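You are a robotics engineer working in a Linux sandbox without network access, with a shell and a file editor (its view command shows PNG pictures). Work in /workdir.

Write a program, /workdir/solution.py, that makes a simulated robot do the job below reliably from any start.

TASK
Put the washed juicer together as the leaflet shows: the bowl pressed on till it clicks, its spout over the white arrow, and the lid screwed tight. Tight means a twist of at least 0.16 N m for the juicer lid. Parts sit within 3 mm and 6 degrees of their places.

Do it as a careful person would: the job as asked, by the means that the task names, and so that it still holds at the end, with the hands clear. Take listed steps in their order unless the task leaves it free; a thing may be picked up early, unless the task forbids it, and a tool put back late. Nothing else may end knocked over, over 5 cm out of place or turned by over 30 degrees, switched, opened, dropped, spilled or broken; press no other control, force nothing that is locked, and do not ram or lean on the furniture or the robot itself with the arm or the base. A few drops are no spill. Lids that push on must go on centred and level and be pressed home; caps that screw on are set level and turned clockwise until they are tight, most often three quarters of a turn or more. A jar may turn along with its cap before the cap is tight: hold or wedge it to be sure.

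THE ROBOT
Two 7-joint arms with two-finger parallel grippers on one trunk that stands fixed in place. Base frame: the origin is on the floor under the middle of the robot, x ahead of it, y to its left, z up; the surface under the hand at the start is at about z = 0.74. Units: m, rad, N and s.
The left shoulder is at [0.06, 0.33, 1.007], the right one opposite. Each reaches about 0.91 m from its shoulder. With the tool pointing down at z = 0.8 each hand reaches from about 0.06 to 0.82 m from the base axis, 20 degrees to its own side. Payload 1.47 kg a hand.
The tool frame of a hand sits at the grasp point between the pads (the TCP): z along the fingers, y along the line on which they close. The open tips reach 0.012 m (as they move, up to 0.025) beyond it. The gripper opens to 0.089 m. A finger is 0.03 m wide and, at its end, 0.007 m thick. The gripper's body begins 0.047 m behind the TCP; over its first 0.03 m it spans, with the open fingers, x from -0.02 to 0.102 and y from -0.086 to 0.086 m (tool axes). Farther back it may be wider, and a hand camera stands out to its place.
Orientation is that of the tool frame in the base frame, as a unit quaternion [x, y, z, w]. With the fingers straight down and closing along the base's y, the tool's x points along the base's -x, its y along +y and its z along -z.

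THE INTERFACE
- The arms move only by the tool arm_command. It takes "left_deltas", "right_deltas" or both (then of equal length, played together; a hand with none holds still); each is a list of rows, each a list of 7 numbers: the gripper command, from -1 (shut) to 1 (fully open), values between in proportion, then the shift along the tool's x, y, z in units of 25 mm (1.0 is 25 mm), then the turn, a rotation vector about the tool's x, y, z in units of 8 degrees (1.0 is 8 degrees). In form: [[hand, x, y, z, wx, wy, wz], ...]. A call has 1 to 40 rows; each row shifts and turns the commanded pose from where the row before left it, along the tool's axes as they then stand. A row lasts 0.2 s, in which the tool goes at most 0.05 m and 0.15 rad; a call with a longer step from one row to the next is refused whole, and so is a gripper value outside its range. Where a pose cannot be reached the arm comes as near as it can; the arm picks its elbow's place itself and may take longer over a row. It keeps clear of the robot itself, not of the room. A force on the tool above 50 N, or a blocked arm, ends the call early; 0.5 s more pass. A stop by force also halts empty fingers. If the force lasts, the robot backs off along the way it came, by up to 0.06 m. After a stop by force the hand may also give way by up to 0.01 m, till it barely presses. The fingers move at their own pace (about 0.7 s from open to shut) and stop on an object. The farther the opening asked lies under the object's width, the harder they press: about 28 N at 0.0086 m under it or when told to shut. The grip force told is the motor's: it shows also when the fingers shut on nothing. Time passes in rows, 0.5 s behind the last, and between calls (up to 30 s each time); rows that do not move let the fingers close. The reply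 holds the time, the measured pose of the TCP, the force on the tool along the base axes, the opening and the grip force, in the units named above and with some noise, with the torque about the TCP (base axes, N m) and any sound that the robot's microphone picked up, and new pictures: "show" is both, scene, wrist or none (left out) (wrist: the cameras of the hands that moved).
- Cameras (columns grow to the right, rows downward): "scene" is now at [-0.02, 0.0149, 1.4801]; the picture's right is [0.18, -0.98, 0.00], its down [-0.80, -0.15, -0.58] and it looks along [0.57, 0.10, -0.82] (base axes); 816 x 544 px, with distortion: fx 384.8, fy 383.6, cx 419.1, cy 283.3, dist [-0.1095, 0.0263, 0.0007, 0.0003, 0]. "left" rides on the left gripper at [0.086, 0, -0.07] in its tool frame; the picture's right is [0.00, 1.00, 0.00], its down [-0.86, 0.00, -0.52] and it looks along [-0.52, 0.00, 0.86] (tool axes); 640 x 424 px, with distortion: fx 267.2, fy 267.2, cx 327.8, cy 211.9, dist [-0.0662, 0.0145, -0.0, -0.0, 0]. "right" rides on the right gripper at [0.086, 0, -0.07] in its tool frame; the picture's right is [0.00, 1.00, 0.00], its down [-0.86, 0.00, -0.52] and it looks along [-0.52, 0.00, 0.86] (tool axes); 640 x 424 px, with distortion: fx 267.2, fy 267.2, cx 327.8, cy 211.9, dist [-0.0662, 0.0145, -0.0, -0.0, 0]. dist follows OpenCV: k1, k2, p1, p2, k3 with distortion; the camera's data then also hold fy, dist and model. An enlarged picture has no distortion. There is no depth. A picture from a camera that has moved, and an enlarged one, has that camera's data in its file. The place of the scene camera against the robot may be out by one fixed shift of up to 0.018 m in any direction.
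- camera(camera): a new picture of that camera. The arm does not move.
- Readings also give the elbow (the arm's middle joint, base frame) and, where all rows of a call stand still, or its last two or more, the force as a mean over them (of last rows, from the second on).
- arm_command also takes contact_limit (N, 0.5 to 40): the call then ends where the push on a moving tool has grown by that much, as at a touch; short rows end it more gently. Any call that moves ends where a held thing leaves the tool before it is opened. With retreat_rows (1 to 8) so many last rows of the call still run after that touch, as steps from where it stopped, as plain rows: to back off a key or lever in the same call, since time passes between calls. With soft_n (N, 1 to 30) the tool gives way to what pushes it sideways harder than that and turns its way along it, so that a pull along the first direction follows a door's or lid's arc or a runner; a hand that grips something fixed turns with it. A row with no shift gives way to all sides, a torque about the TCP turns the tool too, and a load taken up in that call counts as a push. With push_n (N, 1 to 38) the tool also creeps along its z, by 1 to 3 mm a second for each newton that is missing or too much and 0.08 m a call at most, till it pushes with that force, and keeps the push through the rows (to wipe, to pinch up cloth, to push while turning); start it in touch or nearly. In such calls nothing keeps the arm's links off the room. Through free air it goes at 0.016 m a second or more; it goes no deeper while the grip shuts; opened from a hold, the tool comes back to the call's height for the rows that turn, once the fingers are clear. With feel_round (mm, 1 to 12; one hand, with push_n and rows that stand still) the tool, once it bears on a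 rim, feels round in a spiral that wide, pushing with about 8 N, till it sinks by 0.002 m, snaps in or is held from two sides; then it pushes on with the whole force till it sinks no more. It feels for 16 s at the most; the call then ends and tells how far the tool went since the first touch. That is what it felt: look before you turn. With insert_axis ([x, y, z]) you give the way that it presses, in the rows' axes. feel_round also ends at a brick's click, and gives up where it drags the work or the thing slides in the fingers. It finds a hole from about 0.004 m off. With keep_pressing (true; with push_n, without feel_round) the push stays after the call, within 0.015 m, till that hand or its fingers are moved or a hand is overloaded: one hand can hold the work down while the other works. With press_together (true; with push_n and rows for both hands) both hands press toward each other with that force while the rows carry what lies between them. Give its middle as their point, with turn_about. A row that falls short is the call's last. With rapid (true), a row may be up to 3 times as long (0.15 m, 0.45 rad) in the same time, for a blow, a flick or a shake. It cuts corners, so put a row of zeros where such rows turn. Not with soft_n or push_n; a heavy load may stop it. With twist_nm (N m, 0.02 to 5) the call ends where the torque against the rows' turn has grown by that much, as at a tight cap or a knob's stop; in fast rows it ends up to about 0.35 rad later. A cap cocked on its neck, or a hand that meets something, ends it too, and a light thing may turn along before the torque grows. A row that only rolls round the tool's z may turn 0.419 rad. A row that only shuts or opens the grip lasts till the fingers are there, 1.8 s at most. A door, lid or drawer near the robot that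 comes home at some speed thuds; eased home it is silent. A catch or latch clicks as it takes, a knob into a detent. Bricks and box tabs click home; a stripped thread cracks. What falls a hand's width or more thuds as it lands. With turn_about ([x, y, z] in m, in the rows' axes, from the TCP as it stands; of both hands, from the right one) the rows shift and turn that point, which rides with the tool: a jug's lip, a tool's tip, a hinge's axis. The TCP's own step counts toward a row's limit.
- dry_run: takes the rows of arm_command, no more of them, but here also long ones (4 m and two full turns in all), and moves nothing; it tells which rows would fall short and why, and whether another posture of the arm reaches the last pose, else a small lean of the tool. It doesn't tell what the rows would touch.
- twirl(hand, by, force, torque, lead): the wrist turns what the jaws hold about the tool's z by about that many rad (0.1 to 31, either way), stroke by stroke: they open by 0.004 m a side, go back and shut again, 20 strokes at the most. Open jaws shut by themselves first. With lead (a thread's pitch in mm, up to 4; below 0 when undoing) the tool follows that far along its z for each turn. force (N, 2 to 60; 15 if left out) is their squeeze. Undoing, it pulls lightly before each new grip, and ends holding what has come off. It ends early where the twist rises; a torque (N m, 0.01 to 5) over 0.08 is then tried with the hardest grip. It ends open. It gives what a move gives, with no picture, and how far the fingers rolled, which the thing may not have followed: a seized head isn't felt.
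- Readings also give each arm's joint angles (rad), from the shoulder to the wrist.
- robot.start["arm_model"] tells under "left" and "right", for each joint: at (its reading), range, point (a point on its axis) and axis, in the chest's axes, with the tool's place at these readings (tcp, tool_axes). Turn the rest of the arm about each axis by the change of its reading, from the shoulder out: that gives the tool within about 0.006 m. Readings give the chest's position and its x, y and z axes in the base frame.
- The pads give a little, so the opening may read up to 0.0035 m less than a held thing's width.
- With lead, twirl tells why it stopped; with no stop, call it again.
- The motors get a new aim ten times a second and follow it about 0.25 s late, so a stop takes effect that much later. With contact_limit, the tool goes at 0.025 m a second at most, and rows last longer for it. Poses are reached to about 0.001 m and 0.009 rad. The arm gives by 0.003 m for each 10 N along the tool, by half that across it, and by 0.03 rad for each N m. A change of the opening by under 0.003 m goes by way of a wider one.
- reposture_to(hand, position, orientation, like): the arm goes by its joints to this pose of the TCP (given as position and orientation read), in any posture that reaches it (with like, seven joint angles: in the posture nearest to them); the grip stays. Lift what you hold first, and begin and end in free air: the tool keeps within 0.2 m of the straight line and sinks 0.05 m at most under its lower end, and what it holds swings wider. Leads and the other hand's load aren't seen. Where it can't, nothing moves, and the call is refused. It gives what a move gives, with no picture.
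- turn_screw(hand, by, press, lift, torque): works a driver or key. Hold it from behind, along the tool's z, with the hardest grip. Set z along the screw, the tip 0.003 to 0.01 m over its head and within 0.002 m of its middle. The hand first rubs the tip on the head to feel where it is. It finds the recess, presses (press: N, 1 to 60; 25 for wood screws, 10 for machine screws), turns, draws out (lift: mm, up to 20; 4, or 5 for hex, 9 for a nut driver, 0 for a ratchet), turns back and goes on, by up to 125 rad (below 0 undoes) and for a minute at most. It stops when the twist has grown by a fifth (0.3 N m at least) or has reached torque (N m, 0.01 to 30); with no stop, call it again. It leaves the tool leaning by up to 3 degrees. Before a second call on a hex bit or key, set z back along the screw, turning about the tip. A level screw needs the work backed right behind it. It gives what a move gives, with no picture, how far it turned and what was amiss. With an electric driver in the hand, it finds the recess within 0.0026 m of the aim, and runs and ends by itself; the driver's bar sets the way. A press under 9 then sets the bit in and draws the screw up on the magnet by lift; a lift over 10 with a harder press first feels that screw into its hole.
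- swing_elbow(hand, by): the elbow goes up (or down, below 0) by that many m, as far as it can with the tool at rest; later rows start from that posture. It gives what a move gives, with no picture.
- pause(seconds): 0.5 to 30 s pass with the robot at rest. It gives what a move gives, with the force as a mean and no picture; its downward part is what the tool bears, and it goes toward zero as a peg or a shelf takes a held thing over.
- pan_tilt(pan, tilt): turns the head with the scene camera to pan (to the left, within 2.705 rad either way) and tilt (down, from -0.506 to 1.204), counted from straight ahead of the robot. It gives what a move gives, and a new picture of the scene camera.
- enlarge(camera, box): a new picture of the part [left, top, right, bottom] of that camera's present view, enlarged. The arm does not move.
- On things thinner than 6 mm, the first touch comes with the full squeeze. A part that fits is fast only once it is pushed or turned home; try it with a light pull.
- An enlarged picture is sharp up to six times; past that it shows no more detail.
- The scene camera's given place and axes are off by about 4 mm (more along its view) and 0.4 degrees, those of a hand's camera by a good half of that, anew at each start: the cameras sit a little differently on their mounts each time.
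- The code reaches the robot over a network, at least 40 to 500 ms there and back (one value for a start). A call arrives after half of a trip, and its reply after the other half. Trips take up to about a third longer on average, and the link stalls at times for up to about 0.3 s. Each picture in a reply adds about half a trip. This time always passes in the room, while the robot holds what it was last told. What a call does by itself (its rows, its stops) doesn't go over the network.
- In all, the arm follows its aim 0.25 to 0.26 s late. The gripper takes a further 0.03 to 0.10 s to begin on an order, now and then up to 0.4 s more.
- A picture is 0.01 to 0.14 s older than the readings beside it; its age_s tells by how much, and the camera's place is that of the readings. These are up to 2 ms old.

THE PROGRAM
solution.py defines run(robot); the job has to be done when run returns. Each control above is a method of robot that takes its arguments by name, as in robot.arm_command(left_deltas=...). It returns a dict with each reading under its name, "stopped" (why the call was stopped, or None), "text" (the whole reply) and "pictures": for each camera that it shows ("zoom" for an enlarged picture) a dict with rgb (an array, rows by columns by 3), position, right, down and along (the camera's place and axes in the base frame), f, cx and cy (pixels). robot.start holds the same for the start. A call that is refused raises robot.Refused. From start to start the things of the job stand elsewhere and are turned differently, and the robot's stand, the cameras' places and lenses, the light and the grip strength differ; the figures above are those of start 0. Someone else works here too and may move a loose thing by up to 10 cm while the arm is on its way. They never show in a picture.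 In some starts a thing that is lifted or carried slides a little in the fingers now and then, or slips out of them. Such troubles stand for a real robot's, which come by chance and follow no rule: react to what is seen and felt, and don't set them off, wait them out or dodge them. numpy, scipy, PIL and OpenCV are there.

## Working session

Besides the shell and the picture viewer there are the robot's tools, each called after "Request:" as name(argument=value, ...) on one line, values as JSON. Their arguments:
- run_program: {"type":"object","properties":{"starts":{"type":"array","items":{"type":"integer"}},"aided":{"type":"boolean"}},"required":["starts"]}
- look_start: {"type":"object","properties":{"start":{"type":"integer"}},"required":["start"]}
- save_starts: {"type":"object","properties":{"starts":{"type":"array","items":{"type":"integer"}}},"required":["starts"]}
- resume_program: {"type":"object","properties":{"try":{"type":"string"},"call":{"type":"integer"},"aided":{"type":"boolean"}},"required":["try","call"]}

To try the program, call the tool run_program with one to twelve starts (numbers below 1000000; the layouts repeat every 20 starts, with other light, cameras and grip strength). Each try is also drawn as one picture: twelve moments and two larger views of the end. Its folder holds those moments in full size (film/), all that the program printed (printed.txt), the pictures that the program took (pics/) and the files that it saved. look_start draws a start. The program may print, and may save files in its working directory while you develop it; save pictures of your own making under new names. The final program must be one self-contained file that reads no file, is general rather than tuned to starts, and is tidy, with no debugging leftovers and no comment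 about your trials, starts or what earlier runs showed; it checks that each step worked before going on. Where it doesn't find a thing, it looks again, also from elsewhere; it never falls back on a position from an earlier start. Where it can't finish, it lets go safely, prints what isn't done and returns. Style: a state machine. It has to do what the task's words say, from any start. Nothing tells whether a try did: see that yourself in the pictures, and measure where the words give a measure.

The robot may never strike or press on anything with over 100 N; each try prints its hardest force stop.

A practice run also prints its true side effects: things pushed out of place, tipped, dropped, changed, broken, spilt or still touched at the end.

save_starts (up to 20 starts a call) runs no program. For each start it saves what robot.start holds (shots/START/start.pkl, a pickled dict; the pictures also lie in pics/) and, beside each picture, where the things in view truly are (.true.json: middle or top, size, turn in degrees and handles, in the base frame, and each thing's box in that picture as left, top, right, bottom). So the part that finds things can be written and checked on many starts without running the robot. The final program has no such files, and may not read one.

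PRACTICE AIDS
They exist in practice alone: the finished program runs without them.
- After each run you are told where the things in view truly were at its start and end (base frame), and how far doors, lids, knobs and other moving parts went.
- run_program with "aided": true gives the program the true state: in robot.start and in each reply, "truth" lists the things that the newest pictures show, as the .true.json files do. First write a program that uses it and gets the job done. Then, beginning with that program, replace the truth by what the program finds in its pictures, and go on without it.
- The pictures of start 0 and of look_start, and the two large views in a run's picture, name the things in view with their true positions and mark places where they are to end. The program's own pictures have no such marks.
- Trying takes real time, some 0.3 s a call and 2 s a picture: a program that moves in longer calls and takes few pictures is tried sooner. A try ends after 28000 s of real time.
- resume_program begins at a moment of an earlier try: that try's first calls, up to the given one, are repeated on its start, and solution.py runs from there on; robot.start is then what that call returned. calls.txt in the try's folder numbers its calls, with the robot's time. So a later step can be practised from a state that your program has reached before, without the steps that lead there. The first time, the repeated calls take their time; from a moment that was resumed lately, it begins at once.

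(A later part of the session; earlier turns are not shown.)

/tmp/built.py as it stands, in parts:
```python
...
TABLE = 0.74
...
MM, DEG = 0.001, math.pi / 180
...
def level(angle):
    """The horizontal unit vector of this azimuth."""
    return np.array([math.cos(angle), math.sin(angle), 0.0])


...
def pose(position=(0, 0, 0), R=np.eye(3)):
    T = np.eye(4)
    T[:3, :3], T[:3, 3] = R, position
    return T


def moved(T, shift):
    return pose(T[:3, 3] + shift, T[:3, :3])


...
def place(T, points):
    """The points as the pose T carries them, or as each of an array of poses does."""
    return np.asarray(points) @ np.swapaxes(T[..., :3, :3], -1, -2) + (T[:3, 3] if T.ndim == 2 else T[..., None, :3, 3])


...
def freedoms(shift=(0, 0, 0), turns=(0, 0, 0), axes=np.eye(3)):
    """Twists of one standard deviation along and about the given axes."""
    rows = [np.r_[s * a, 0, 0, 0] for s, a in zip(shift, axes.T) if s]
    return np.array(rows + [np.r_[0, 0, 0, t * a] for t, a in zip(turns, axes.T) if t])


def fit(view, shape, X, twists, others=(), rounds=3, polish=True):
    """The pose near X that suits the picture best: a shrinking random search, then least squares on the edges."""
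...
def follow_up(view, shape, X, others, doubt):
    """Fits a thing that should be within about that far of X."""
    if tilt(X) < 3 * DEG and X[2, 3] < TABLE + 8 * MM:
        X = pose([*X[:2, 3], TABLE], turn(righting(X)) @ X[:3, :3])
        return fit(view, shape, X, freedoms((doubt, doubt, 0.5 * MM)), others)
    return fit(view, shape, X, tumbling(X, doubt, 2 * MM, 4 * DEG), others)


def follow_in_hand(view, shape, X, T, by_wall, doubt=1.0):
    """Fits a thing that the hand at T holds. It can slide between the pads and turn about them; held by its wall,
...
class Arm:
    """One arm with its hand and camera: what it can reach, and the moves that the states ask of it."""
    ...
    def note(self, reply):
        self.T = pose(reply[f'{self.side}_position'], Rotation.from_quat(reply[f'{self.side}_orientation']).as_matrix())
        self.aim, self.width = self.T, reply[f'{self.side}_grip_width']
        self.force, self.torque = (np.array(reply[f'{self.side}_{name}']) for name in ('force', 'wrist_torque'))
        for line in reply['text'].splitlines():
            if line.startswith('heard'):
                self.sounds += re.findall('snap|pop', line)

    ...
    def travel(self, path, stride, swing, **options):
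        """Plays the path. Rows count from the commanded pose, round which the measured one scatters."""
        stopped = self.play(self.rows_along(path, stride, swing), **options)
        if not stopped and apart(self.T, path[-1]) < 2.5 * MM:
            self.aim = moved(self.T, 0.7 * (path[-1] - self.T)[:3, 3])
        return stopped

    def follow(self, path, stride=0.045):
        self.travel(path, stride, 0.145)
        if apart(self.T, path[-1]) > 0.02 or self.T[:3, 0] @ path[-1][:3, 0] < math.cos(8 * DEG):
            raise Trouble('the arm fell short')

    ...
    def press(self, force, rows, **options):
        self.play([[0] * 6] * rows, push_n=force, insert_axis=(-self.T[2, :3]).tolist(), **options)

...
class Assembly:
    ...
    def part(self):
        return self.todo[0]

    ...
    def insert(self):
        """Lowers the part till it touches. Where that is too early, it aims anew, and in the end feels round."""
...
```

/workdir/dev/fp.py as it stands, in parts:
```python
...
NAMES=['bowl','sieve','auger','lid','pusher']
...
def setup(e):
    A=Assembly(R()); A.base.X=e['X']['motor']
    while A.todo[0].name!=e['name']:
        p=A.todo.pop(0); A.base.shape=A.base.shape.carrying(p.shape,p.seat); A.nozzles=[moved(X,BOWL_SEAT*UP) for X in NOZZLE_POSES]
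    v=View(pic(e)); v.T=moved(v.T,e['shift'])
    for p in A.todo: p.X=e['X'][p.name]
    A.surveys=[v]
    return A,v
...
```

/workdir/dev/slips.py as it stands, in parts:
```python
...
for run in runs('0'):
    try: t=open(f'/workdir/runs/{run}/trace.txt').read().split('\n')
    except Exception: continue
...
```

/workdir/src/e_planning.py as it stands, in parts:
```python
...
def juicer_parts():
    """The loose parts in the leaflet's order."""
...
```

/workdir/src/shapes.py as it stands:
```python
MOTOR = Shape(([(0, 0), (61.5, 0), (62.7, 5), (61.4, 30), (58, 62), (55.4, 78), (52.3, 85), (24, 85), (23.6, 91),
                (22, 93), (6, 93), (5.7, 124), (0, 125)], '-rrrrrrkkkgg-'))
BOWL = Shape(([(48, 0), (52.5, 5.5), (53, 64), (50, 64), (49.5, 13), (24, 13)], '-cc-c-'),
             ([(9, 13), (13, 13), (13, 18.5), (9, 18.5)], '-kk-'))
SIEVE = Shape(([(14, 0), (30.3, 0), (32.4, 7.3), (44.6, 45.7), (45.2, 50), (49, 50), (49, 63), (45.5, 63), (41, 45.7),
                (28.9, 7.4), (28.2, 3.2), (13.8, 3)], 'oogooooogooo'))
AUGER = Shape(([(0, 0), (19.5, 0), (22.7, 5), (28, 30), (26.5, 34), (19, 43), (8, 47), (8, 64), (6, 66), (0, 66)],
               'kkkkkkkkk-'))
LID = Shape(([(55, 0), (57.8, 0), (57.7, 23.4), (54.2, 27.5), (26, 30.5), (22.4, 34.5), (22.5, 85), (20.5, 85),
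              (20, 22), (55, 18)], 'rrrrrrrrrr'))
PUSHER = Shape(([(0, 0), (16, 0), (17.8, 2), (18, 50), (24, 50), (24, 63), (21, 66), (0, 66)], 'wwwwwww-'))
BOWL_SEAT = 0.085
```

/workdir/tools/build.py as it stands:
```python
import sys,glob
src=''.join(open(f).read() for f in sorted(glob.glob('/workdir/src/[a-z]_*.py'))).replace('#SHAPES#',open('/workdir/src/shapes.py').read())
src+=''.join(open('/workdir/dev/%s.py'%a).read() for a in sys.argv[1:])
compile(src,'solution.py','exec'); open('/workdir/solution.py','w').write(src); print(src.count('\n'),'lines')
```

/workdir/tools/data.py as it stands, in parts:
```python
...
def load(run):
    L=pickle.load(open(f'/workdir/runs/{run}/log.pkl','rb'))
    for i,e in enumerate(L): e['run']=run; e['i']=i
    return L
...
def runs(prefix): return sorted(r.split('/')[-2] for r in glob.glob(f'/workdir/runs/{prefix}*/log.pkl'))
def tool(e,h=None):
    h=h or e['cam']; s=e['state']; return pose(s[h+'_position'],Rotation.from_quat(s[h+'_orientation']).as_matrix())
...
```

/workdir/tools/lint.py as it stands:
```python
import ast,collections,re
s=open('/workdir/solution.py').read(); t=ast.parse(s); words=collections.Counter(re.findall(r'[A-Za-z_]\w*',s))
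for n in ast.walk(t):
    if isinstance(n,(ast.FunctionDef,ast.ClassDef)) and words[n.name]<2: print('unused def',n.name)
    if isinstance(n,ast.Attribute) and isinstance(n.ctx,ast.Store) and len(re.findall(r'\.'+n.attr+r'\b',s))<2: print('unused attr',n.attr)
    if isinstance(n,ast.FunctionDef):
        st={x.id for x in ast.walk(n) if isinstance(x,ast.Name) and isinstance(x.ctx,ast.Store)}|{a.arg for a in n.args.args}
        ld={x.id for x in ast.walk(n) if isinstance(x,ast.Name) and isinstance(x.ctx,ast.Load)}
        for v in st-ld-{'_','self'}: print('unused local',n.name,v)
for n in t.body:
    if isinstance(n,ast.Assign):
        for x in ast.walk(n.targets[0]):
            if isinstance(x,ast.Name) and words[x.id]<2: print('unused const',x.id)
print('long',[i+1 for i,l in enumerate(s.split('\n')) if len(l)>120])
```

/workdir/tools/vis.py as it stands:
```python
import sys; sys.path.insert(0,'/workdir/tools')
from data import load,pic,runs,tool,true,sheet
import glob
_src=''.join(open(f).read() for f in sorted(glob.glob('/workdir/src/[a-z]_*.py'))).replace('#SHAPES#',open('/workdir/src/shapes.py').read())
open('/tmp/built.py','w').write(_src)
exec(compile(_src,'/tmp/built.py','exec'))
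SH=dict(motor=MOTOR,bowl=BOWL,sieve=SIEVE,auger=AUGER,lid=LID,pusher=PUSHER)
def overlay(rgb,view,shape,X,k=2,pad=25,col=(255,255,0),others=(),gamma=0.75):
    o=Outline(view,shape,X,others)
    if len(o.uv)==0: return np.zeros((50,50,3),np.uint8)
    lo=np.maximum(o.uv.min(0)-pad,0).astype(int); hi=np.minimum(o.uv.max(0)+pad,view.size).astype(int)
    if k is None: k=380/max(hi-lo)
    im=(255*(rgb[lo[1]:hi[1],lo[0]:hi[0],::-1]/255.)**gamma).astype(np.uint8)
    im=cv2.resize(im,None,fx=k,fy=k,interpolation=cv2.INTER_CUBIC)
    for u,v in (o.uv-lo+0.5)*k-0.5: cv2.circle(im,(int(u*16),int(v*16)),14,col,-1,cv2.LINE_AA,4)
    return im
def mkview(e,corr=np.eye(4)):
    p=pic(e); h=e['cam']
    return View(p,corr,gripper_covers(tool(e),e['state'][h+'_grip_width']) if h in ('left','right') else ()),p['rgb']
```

View /workdir/runs/049_start138/film.png

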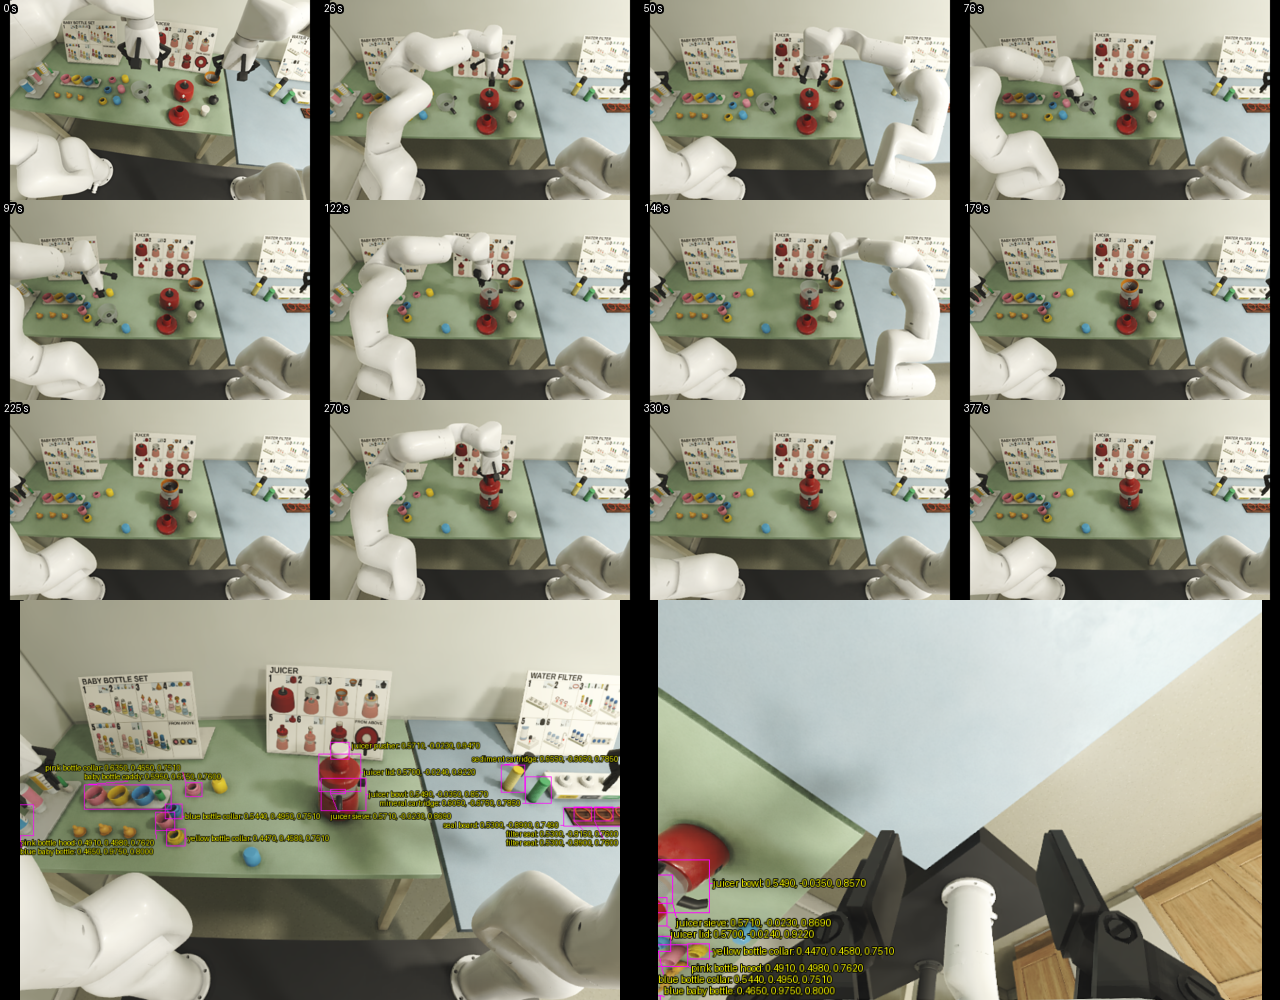

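```bash
cd /workdir && sed -n '183,196p' runs/049_start138/calls.txt; cat dev/exp_close.py | head -40; cat > dev/exp_push.py <<'E'

def _arm(robot, side, command):
    a=Arm.__new__(Arm); sign=1 if side=='left' else -1
    a.robot,a.side=robot,side; a.shoulder=np.array([0.06,sign*0.33,1.007]); a.command,a.holding,a.parked,a.correction=command,None,False,None; a.sounds=[]
    a.note(robot.start); return a
def run(robot):
    a=_arm(robot,'right',-1.0)
    def say(tag):
        r=robot.camera(camera='right'); tr={t['name'][7:]:(t['centre'],t['tilt']) for t in r['truth'] if t['name'][7:] in ('pusher','lid')}
        print(tag,np.round(a.T[:3,3]*1e3,1),a.force,a.torque,a.sounds,tr)
    say('start')
    for f in (6,12,20,30):
        a.press(f,6,soft_n=1); say('press %d'%f)
E
python3 tools/build.py exp_push
```

```text
183 356.2 s arm_command
184 356.4 s camera
185 358.7 s arm_command
186 358.9 s camera
187 360.0 s arm_command
188 362.7 s arm_command
189 363.9 s arm_command
190 364.8 s arm_command
191 367.7 s arm_command
192 368.8 s arm_command
193 370.5 s arm_command
194 370.7 s camera
195 376.2 s arm_command
196 377.2 s reposture_to

def run(robot):
    sounds=['snap']
    st=dict(robot.start); st['pictures']=robot.camera(camera='left')['pictures']
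    class R:
        start=st; Refused=robot.Refused
        def __getattr__(s,k): return getattr(robot,k)
    arm=Arm(R(),'left',sounds); arm.set_opening(0.063)
    home=pose((0.670,0.075,arm.T[2,3]),rz(heading(arm.T))@DOWN); w=0.045; rng=np.random.default_rng(1)
    modes={'three':(w+0.004,w+0.0005,0),'direct':(0,),'two':(w+0.0005,0)}; N={k:0 for k in modes}
    for i in range(60):
        d=rng.normal(0,1.1,3)*MM; t=np.r_[rng.normal(0,0.5*DEG,2),rng.uniform(-.5,.5)]
        for name,stages in modes.items():
            if i or name!='three':
                T=turned(moved(home,d),t,home[:3,3]+d); arm.follow([T])
            rel=np.round(place(inverse(arm.T),[0.670,0.075,arm.T[2,3]-PAD])[:2]*1e3,1); lean=np.round(arm.T[2,:2]/DEG,1); z=arm.T[2,3]
            n=len(sounds); k=None
            for j,o in enumerate(stages):
                arm.move_fingers(o,soft_n=1)
                if k is None and 'pop' in sounds[n:]: k=j
            if k is not None:
                N[name]+=1; print(i,name,'POP stage',k,rel,lean,'%.4f'%z,'%.0f'%(heading(arm.T)/DEG))
            if sounds[-1]!='snap':
                low=arm.T[2,3]
                for _ in range(5):
                    if arm.T[2,3]<low+3*MM: arm.follow([backed(arm.T,0,4*MM)])
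                arm.feel(backed(arm.T,0,low-4*MM-arm.T[2,3]),6)
                if sounds[-1]!='snap': arm.press(12,6,soft_n=1)
                if sounds[-1]!='snap': print('NOT REFIT',N); return
            arm.move_fingers(0.063)
    print(N)
1639 lines
```

Request:
resume_program(try="049_start138", call=191, aided=true)

```text
start 138: the program ran to its end; ended at 377 s after 9 calls; force stops 0; side effects: bb hood pink tipped; bb hood blue was pushed out of place; bb hood pink was pushed out of place; jc pusher is still touched; picture: runs/050_start138/film.png
truly, at the start (base frame, m): juicer sieve middle [0.696, -0.199, 0.771], turned -97.0 degrees; juicer auger middle [0.539, -0.206, 0.773], turned -146.0 degrees; juicer pusher middle [0.443, -0.148, 0.773], turned -138.0 degrees; juicer bowl middle [0.539, 0.215, 0.772], turned -47.0 degrees; juicer lid middle [0.407, -0.009, 0.782], turned -37.0 degrees; juicer motor middle [0.57, -0.025, 0.802], turned -90.0 degrees; blue bottle hood middle [0.465, 0.365, 0.762], turned 90.0 degrees
truly, at the end (base frame, m): juicer sieve middle [0.571, -0.023, 0.869], turned -83.0 degrees; juicer auger middle [0.57, -0.025, 0.877], turned -92.0 degrees; juicer pusher middle [0.571, -0.023, 0.947], turned -108.0 degrees; juicer bowl middle [0.549, -0.035, 0.857], turned -90.0 degrees; juicer lid middle [0.57, -0.024, 0.922], turned 88.0 degrees; juicer motor middle [0.57, -0.025, 0.802], turned -90.0 degrees; pink bottle hood middle [0.491, 0.498, 0.762], turned 30.0 degrees; juicer leaflet middle [0.894, 0.014, 0.873], turned -96.0 degrees; yellow bottle collar middle [0.447, 0.458, 0.751], turned 88.0 degrees; blue bottle hood middle [0.379, 0.215, 0.762], turned 120.0 degrees; blue bottle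 collar middle [0.544, 0.495, 0.751], turned 89.0 degrees; baby bottle caddy middle [0.595, 0.675, 0.76], turned -90.0 degrees; pink bottle collar middle [0.635, 0.455, 0.751], turned 90.0 degrees; blue baby bottle middle [0.465, 0.975, 0.8], turned -130.0 degrees
start [571.8 -22.  988.5] [-0.3 -1.4  0.2] [-0.04  0.02  0.  ] ['pop'] {'pusher': ([0.571, -0.022, 0.947], 0), 'lid': ([0.571, -0.024, 0.922], 0)}
press 6 [571.5 -22.8 988.2] [1.3 0.1 5.7] [-0.01  0.03  0.01] ['pop'] {'pusher': ([0.571, -0.023, 0.947], 0), 'lid': ([0.57, -0.024, 0.922], 0)}
press 12 [571.6 -22.7 988.1] [-1.4 -1.7 11.7] [0.09 0.09 0.  ] ['pop'] {'pusher': ([0.571, -0.023, 0.947], 0), 'lid': ([0.57, -0.024, 0.922], 0)}
press 20 [571.5 -22.7 988.1] [-2.  -1.5 20.1] [0.03 0.   0.02] ['pop'] {'pusher': ([0.571, -0.023, 0.947], 0), 'lid': ([0.57, -0.024, 0.922], 0)}
press 30 [571.2 -22.6 986.8] [ 0.7  0.3 28. ] [ 0.05 -0.04  0.05] ['pop'] {'pusher': ([0.571, -0.023, 0.947], 0), 'lid': ([0.57, -0.024, 0.922], 0)}
```

```bash
cd /workdir && cat > dev/exp_push.py <<'E'

def _arm(robot, side, command):
    a=Arm.__new__(Arm); sign=1 if side=='left' else -1
    a.robot,a.side=robot,side; a.shoulder=np.array([0.06,sign*0.33,1.007]); a.command,a.holding,a.parked,a.correction=command,None,False,None; a.sounds=[]
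    a.note(robot.start); return a
def run(robot):
    a=_arm(robot,'right',-1.0); T0=a.T.copy(); rng=np.random.default_rng(2)
    print(np.round(T0[:3,3]*1e3,1))
    home=pose([0.5703,-0.025,T0[2,3]],T0[:3,:3])
    for mode,o in (('soft',dict(soft_n=1)),('stiff',{})):
      for off in (1,2,2.5,3,3.5,4,5):
        for k in range(3):
            ang=rng.uniform(0,2*math.pi); U=moved(home,off*MM*level(ang)); a.follow([U],0.02); a.follow([U])
            e0=(a.T-home)[:2,3]*1e3
            st=a.travel([pose([*U[:2,3],0.9845],U[:3,:3])],4*MM,0.04,contact_limit=4,**o)
            print(mode,off,'from',np.round(e0,1),'to',np.round((a.T-home)[:2,3]*1e3,1),'over %.1f'%(a.T[2,3]*1e3-988.5),'F',a.force,'lean',np.round(a.T[2,:2]/DEG,1),st,a.sounds)
            if a.sounds: return
            a.travel([pose([*a.T[:2,3],T0[2,3]],a.T[:3,:3])],0.01,0.04,soft_n=1)
            if a.sounds: print('pop on the way up'); return
E
python3 tools/build.py exp_push
cat > dev/aim.py <<'E'
import sys,time; sys.path.insert(0,'/workdir/dev')
from fp import *
import collections
out=collections.defaultdict(list)
for run in sum([runs(p) for p in sys.argv[1:]],[]):
    L=load(run); t=open(f'/workdir/runs/{run}/trace.txt').read()
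    for a,b in zip(L,L[1:]):
        if a['tag']=='align' and b['tag']=='align' and L[a['i']-1]['tag']!='align' and a['name']!='bowl':
            name=a['name']; prev=NAMES[NAMES.index(name)-1]
            tm=np.array(a['truth']['motor']['centre'])[:2]
            row=[]
            for e in (a,b):
                A,_=setup(e); v,_=mkview(e,e['corr'][e['cam']]); part=A.part
                c=np.array(e['truth'][name]['centre']); X=pose(c-part.shape.middle)
                m=follow_in_hand(v,part.shape,X,tool(e),name=='sieve'); eh=place(m.X,part.shape.middle)[:2]-c[:2]
                ms=follow_up(v,A.base.shape,pose([*tm,TABLE]),[(part.shape,m.X)],2.5*MM)
                top={'sieve':'bowl','auger':'sieve','lid':'sieve','pusher':'lid'}[name]; seat={p.name:p.seat for p in juicer_parts()}[top]
                mt=fit(v,SH[top],pose([*ms.X[:2,3],TABLE+seat]),freedoms((1.5*MM,1.5*MM,1*MM)),[(part.shape,m.X)])
                row+=[ms.X[:2,3]-tm-eh,mt.X[:2,3]-tm-eh]
            row.append(a['X']['motor'][:2,3]-tm)
            out[name].append(np.array(row)*1e3)
            if run=='049_start138' : print(name,np.round(np.array(row)*1e3,1).tolist())
for k,a in out.items():
    r=np.linalg.norm(np.array(a),axis=2); print(k,len(a),'rms',np.round(np.sqrt((r**2).mean(0)),2),'max',np.round(r.max(0),1))
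E
python3 dev/aim.py 036 048 049
```

```text
1645 lines
sieve [[1.3, 0.3], [1.2, 0.6], [-0.3, -0.1], [-0.2, 0.2], [0.6, 1.1]]
auger [[0.9, 0.3], [1.0, 0.4], [1.1, 0.8], [1.5, 0.9], [1.8, 0.7]]
lid [[0.5, 0.6], [0.8, 0.7], [0.0, 0.9], [-0.8, 1.6], [-0.2, 0.5]]
pusher [[0.5, 1.5], [0.6, 1.5], [0.1, 0.6], [0.3, 0.7], [0.9, 0.8]]
sieve 36 rms [0.69 0.89 0.69 0.67 0.8 ] max [1.6 1.8 1.5 1.7 1.4]
auger 36 rms [1.1  1.12 1.09 1.17 1.09] max [1.9 2.  2.2 2.2 1.9]
lid 36 rms [0.89 1.05 0.98 1.7  1.  ] max [1.4 1.7 2.  3.9 1.9]
pusher 35 rms [0.99 0.99 0.86 0.71 0.82] max [1.7 1.8 2.  1.8 1.4]
```

Request:
resume_program(try="049_start138", call=187, aided=true)

```text
start 138: the program ran to its end; ended at 620 s after 168 calls; force stops 0; side effects: bb hood pink tipped; bb hood pink was pushed out of place; bb hood blue was pushed out of place; jc pusher is still touched; picture: runs/051_start138/film.png
truly, at the start (base frame, m): juicer sieve middle [0.696, -0.199, 0.771], turned -97.0 degrees; juicer auger middle [0.539, -0.206, 0.773], turned -146.0 degrees; juicer pusher middle [0.443, -0.148, 0.773], turned -138.0 degrees; juicer bowl middle [0.539, 0.215, 0.772], turned -47.0 degrees; juicer lid middle [0.407, -0.009, 0.782], turned -37.0 degrees; juicer motor middle [0.57, -0.025, 0.802], turned -90.0 degrees; blue bottle hood middle [0.465, 0.365, 0.762], turned 90.0 degrees
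truly, at the end (base frame, m): juicer sieve middle [0.571, -0.024, 0.87], turned -83.0 degrees; juicer auger middle [0.57, -0.025, 0.877], turned -92.0 degrees; juicer pusher middle [0.567, -0.027, 1.004], turned -116.0 degrees; juicer bowl middle [0.549, -0.036, 0.857], turned -90.0 degrees; juicer lid middle [0.57, -0.025, 0.922], turned 88.0 degrees; juicer motor middle [0.57, -0.025, 0.802], turned -90.0 degrees; pink bottle hood middle [0.491, 0.498, 0.762], turned 30.0 degrees; yellow bottle collar middle [0.447, 0.458, 0.751], turned 88.0 degrees; blue bottle collar middle [0.544, 0.495, 0.751], turned 89.0 degrees; baby bottle caddy middle [0.595, 0.675, 0.76], turned -90.0 degrees; juicer leaflet middle [0.894, 0.014, 0.873], turned -96.0 degrees; blue bottle hood middle [0.379, 0.215, 0.762], turned 120.0 degrees; pink bottle collar middle [0.635, 0.455, 0.751], turned 90.0 degrees; blue baby bottle middle [0.465, 0.975, 0.8], turned -130.0 degrees
] over 48.5 F [ 0.2 -0.5  0.6] lean [1.  0.2] True []
soft 4 from [-2.8 -3.5] to [-2.6 -3. ] over 52.8 F [-0.2 -0.3 -0.4] lean [0.1 0.3] True []
soft 4 from [ 3.4 -0.9] to [1.9 0.1] over 3.6 F [-0.5 -0.3  1. ] lean [ 0.6 -0.3] True []
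soft 4 from [-1.7 -2.8] to [-1.6 -2.4] over 52.6 F [ 0.1  0.5 -0.5] lean [0.3 0.2] True []
soft 5 from [-3.9  3. ] to [-4.1  3.5] over 53.1 F [0.1 0.2 0.7] lean [0.3 0.2] True []
soft 5 from [2.6 5. ] to [2.2 4.1] over 49.2 F [-0.5 -0.5  0. ] lean [0.1 0.4] True []
soft 5 from [-3.2  4. ] to [-2.8  3.8] over 53.2 F [ 0.  -0.5  0.9] lean [ 0.4 -0.1] True []
stiff 1 from [-1.4  0.5] to [0.5 0.1] over 3.8 F [0.2 0.5 0.2] lean [0.5 0.3] True []
stiff 1 from [0.1 0.3] to [ 1.5 -0.1] over 3.6 F [-0.2  0.1  0.1] lean [0.2 0.1] True []
stiff 1 from [-0.7 -1.9] to [-0.3 -1. ] over 3.3 F [0.5 1.  0.2] lean [ 0.8 -0.3] True []
stiff 2 from [-0.5  1.6] to [0.9 2. ] over 3.2 F [-0.1 -0.7  0.8] lean [0.4 0.1] True []
stiff 2 from [ 1.  -0.4] to [1.4 0. ] over 3.3 F [-0.9  1.1  0.4] lean [0.1 0.1] True []
stiff 2 from [-2.1  0.2] to [-1.1  0.2] over 3.1 F [ 0.7 -0.1  0.1] lean [0.6 0. ] True []
stiff 2.5 from [-1.1 -2.3] to [-0.4 -1.1] over 47.3 F [ 1.2  1.1 -0.4] lean [0.5 0. ] True []
stiff 2.5 from [1.3 0.7] to [1.4 1.2] over 3.1 F [-0.5 -0.2 -0.5] lean [0.3 0.1] True []
stiff 2.5 from [2.5 2.7] to [2.7 2.1] over 50.4 F [-0.4  0.4  0.2] lean [0.6 0.1] True []
stiff 3 from [0.8 2.9] to [0.4 2.2] over 3.2 F [-1.1  0.1  0.1] lean [0.2 0.2] True []
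stiff 3 from [ 2.3 -1.9] to [ 0.9 -0.7] over 6.0 F [-2.   1.5 -0.3] lean [ 0.3 -0.2] True []
stiff 3 from [-1.9 -2.3] to [-0.7 -1.4] over 41.6 F [0.5 2.  0.5] lean [ 0.9 -0.1] True []
stiff 3.5 from [ 2.1 -3.7] to [ 1.5 -2. ] over 49.9 F [0.1 1.2 1.2] lean [ 0.4 -0. ] True []
stiff 3.5 from [-1.5 -2.9] to [-1.1 -2.1] over 39.5 F [ 0.7  0.3 -1. ] lean [ 1.  -0.6] True []
stiff 3.5 from [-3.1  1.7] to [-1.7  1.1] over 3.7 F [3.4 0.6 0.5] lean [0.6 0.3] True []
stiff 4 from [-4.4 -1.2] to [-3.  -1.4] over 42.8 F [3.1 0.7 0. ] lean [ 1.2 -0.2] True []
stiff 4 from [-3.2 -2.6] to [-2.2 -1.8] over 32.7 F [1.9 1.9 1.9] lean [ 0.8 -0.2] True []
stiff 4 from [ 2.2 -2.5] to [ 1.8 -3.1] over 53.1 F [-0.3 -0.6 -0.1] lean [0.2 0.4] True []
stiff 5 from [-3.9  1.7] to [-2.1  0.5] over 9.9 F [ 3.2 -0.7 -1.7] lean [0.8 0.1] True []
stiff 5 from [ 4.2 -4.3] to [ 4.4 -3.9] over 53.2 F [ 0.1  0.2 -0.4] lean [0.2 0.3] True []
stiff 5 from [-4.4 -4. ] to [-3.8 -2.7] over 41.7 F [ 1.3  1.5 -0.4] lean [0.9 0.1] True []
```

```bash
cd /workdir && grep soft runs/051_start138/printed.txt | cut -c1-120; grep -h -A3 "insert " runs/04[89]*/trace.txt | grep "insert " | awk '{print $4}' | sort | uniq -c; python3 - <<'E'
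import glob,re,collections
c=collections.defaultdict(list)
for f in glob.glob('/workdir/runs/03[56]*/trace.txt')+glob.glob('/workdir/runs/04[89]*/trace.txt'):
    t=[l for l in open(f) if re.match(r' *\d+ +[\d.]+ (align|insert) ',l)]
    for a,b in zip(t,t[1:]):
        if ' align ' in a and ' insert ' in b: c[b.split()[3]].append(int(b.split()[0])-int(a.split()[0]))
for k,v in c.items(): print(k,collections.Counter(v))
E
```

```text
soft 1 from [0.7 0.8] to [0.9 0.9] over -0.3 F [0.1 0.4 0.5] lean [0.3 0.1] True []
soft 1 from [-0.3  1.7] to [0.7 1.3] over -0.3 F [-0.2  0.8 -0.6] lean [0.3 0.1] True []
soft 1 from [ 0.9 -1. ] to [ 1.1 -0.4] over -0.3 F [-0.3 -0.3  0.8] lean [0.3 0.1] True []
soft 2 from [2.1 1.5] to [1.6 1.6] over 44.0 F [-0.6 -0.9  0.8] lean [0.2 0.2] True []
soft 2 from [-1.2 -1.6] to [-0.5 -0.4] over -0.2 F [-0.4 -0.7  1. ] lean [0.3 0.1] True []
soft 2 from [-0.2 -1.6] to [ 0.6 -0.6] over -0.1 F [-1.  -0.2  0.8] lean [0.3 0.1] True []
soft 2.5 from [1.1 2.7] to [0.9 1.9] over 3.6 F [-0.6 -0.2  0.9] lean [0.4 0.1] True []
soft 2.5 from [2.3 0.2] to [1.9 0.4] over 3.5 F [-1.3 -0.3  0.6] lean [0.3 0.1] True []
soft 2.5 from [-0.5  2.9] to [-0.1  2. ] over 3.6 F [-0.4  0.5  0.5] lean [0.4 0.3] True []
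soft 3 from [-1.4 -2.4] to [-0.9 -3.1] over 52.8 F [-0.5 -0.4  0. ] lean [ 0.2 -0.4] True []
soft 3 from [-3.1 -1.4] to [-3.4 -0.9] over 52.7 F [0.  0.3 1. ] lean [0.3 0.3] True []
soft 3 from [2.5 3.3] to [2.  2.3] over 47.4 F [ 1.1  0.2 -0.8] lean [ 0.3 -0.2] True []
soft 3.5 from [-3.3  1.3] to [-1.7  1.7] over 48.8 F [-0.5  0.4  0.4] lean [0.7 0.5] True []
soft 3.5 from [-1.7 -3.3] to [-2.1 -2.9] over 53.0 F [-0.5 -1.   1. ] lean [0.1 0.1] True []
soft 3.5 from [-3.   1.4] to [-1.8  1.3] over 48.5 F [ 0.2 -0.5  0.6] lean [1.  0.2] True []
soft 4 from [-2.8 -3.5] to [-2.6 -3. ] over 52.8 F [-0.2 -0.3 -0.4] lean [0.1 0.3] True []
soft 4 from [ 3.4 -0.9] to [1.9 0.1] over 3.6 F [-0.5 -0.3  1. ] lean [ 0.6 -0.3] True []
soft 4 from [-1.7 -2.8] to [-1.6 -2.4] over 52.6 F [ 0.1  0.5 -0.5] lean [0.3 0.2] True []
soft 5 from [-3.9  3. ] to [-4.1  3.5] over 53.1 F [0.1 0.2 0.7] lean [0.3 0.2] True []
soft 5 from [2.6 5. ] to [2.2 4.1] over 49.2 F [-0.5 -0.5  0. ] lean [0.1 0.4] True []
soft 5 from [-3.2  4. ] to [-2.8  3.8] over 53.2 F [ 0.  -0.5  0.9] lean [ 0.4 -0.1] True []
     24 auger
     24 bowl
     25 lid
     23 pusher
     24 sieve
bowl Counter({1: 45})
sieve Counter({1: 43, 5: 2})
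auger Counter({1: 45})
lid Counter({1: 44, 7: 1, 4: 1})
pusher Counter({1: 39, 4: 5})
```

```bash
cd /workdir && python3 tools/build.py && python3 tools/lint.py; wc -l solution.py src/*; ls runs | tail -5; cat tools/ed.py
```

```text
1626 lines
long []
  1626 solution.py
   108 src/a_geometry.py
   325 src/b_vision.py
   158 src/c_finding.py
   187 src/d_arms.py
   282 src/e_planning.py
   555 src/f_states.py
    11 src/shapes.py
  3252 total
049_start143
049_start144
049_start145
050_start138
051_start138
def sub(f,a,b,n=1):
    f='/workdir/src/'+{'a':'a_geometry','b':'b_vision','c':'c_finding','d':'d_arms','e':'e_planning','f':'f_states'}[f]+'.py' if len(f)==1 else f
    s=open(f).read(); assert s.count(a)>=1,(f,a); assert n!=1 or s.count(a)==1,(f,a,s.count(a)); open(f,'w').write(s.replace(a,b))
def between(f,a,z,b):
    """replace from the start of a up to the start of z"""
    f='/workdir/src/'+{'a':'a_geometry','b':'b_vision','c':'c_finding','d':'d_arms','e':'e_planning','f':'f_states'}[f]+'.py' if len(f)==1 else f
    s=open(f).read(); assert s.count(a)==1,(f,a,s.count(a)); i=s.index(a); j=s.index(z,i+1); open(f,'w').write(s[:i]+b+s[j:])
```

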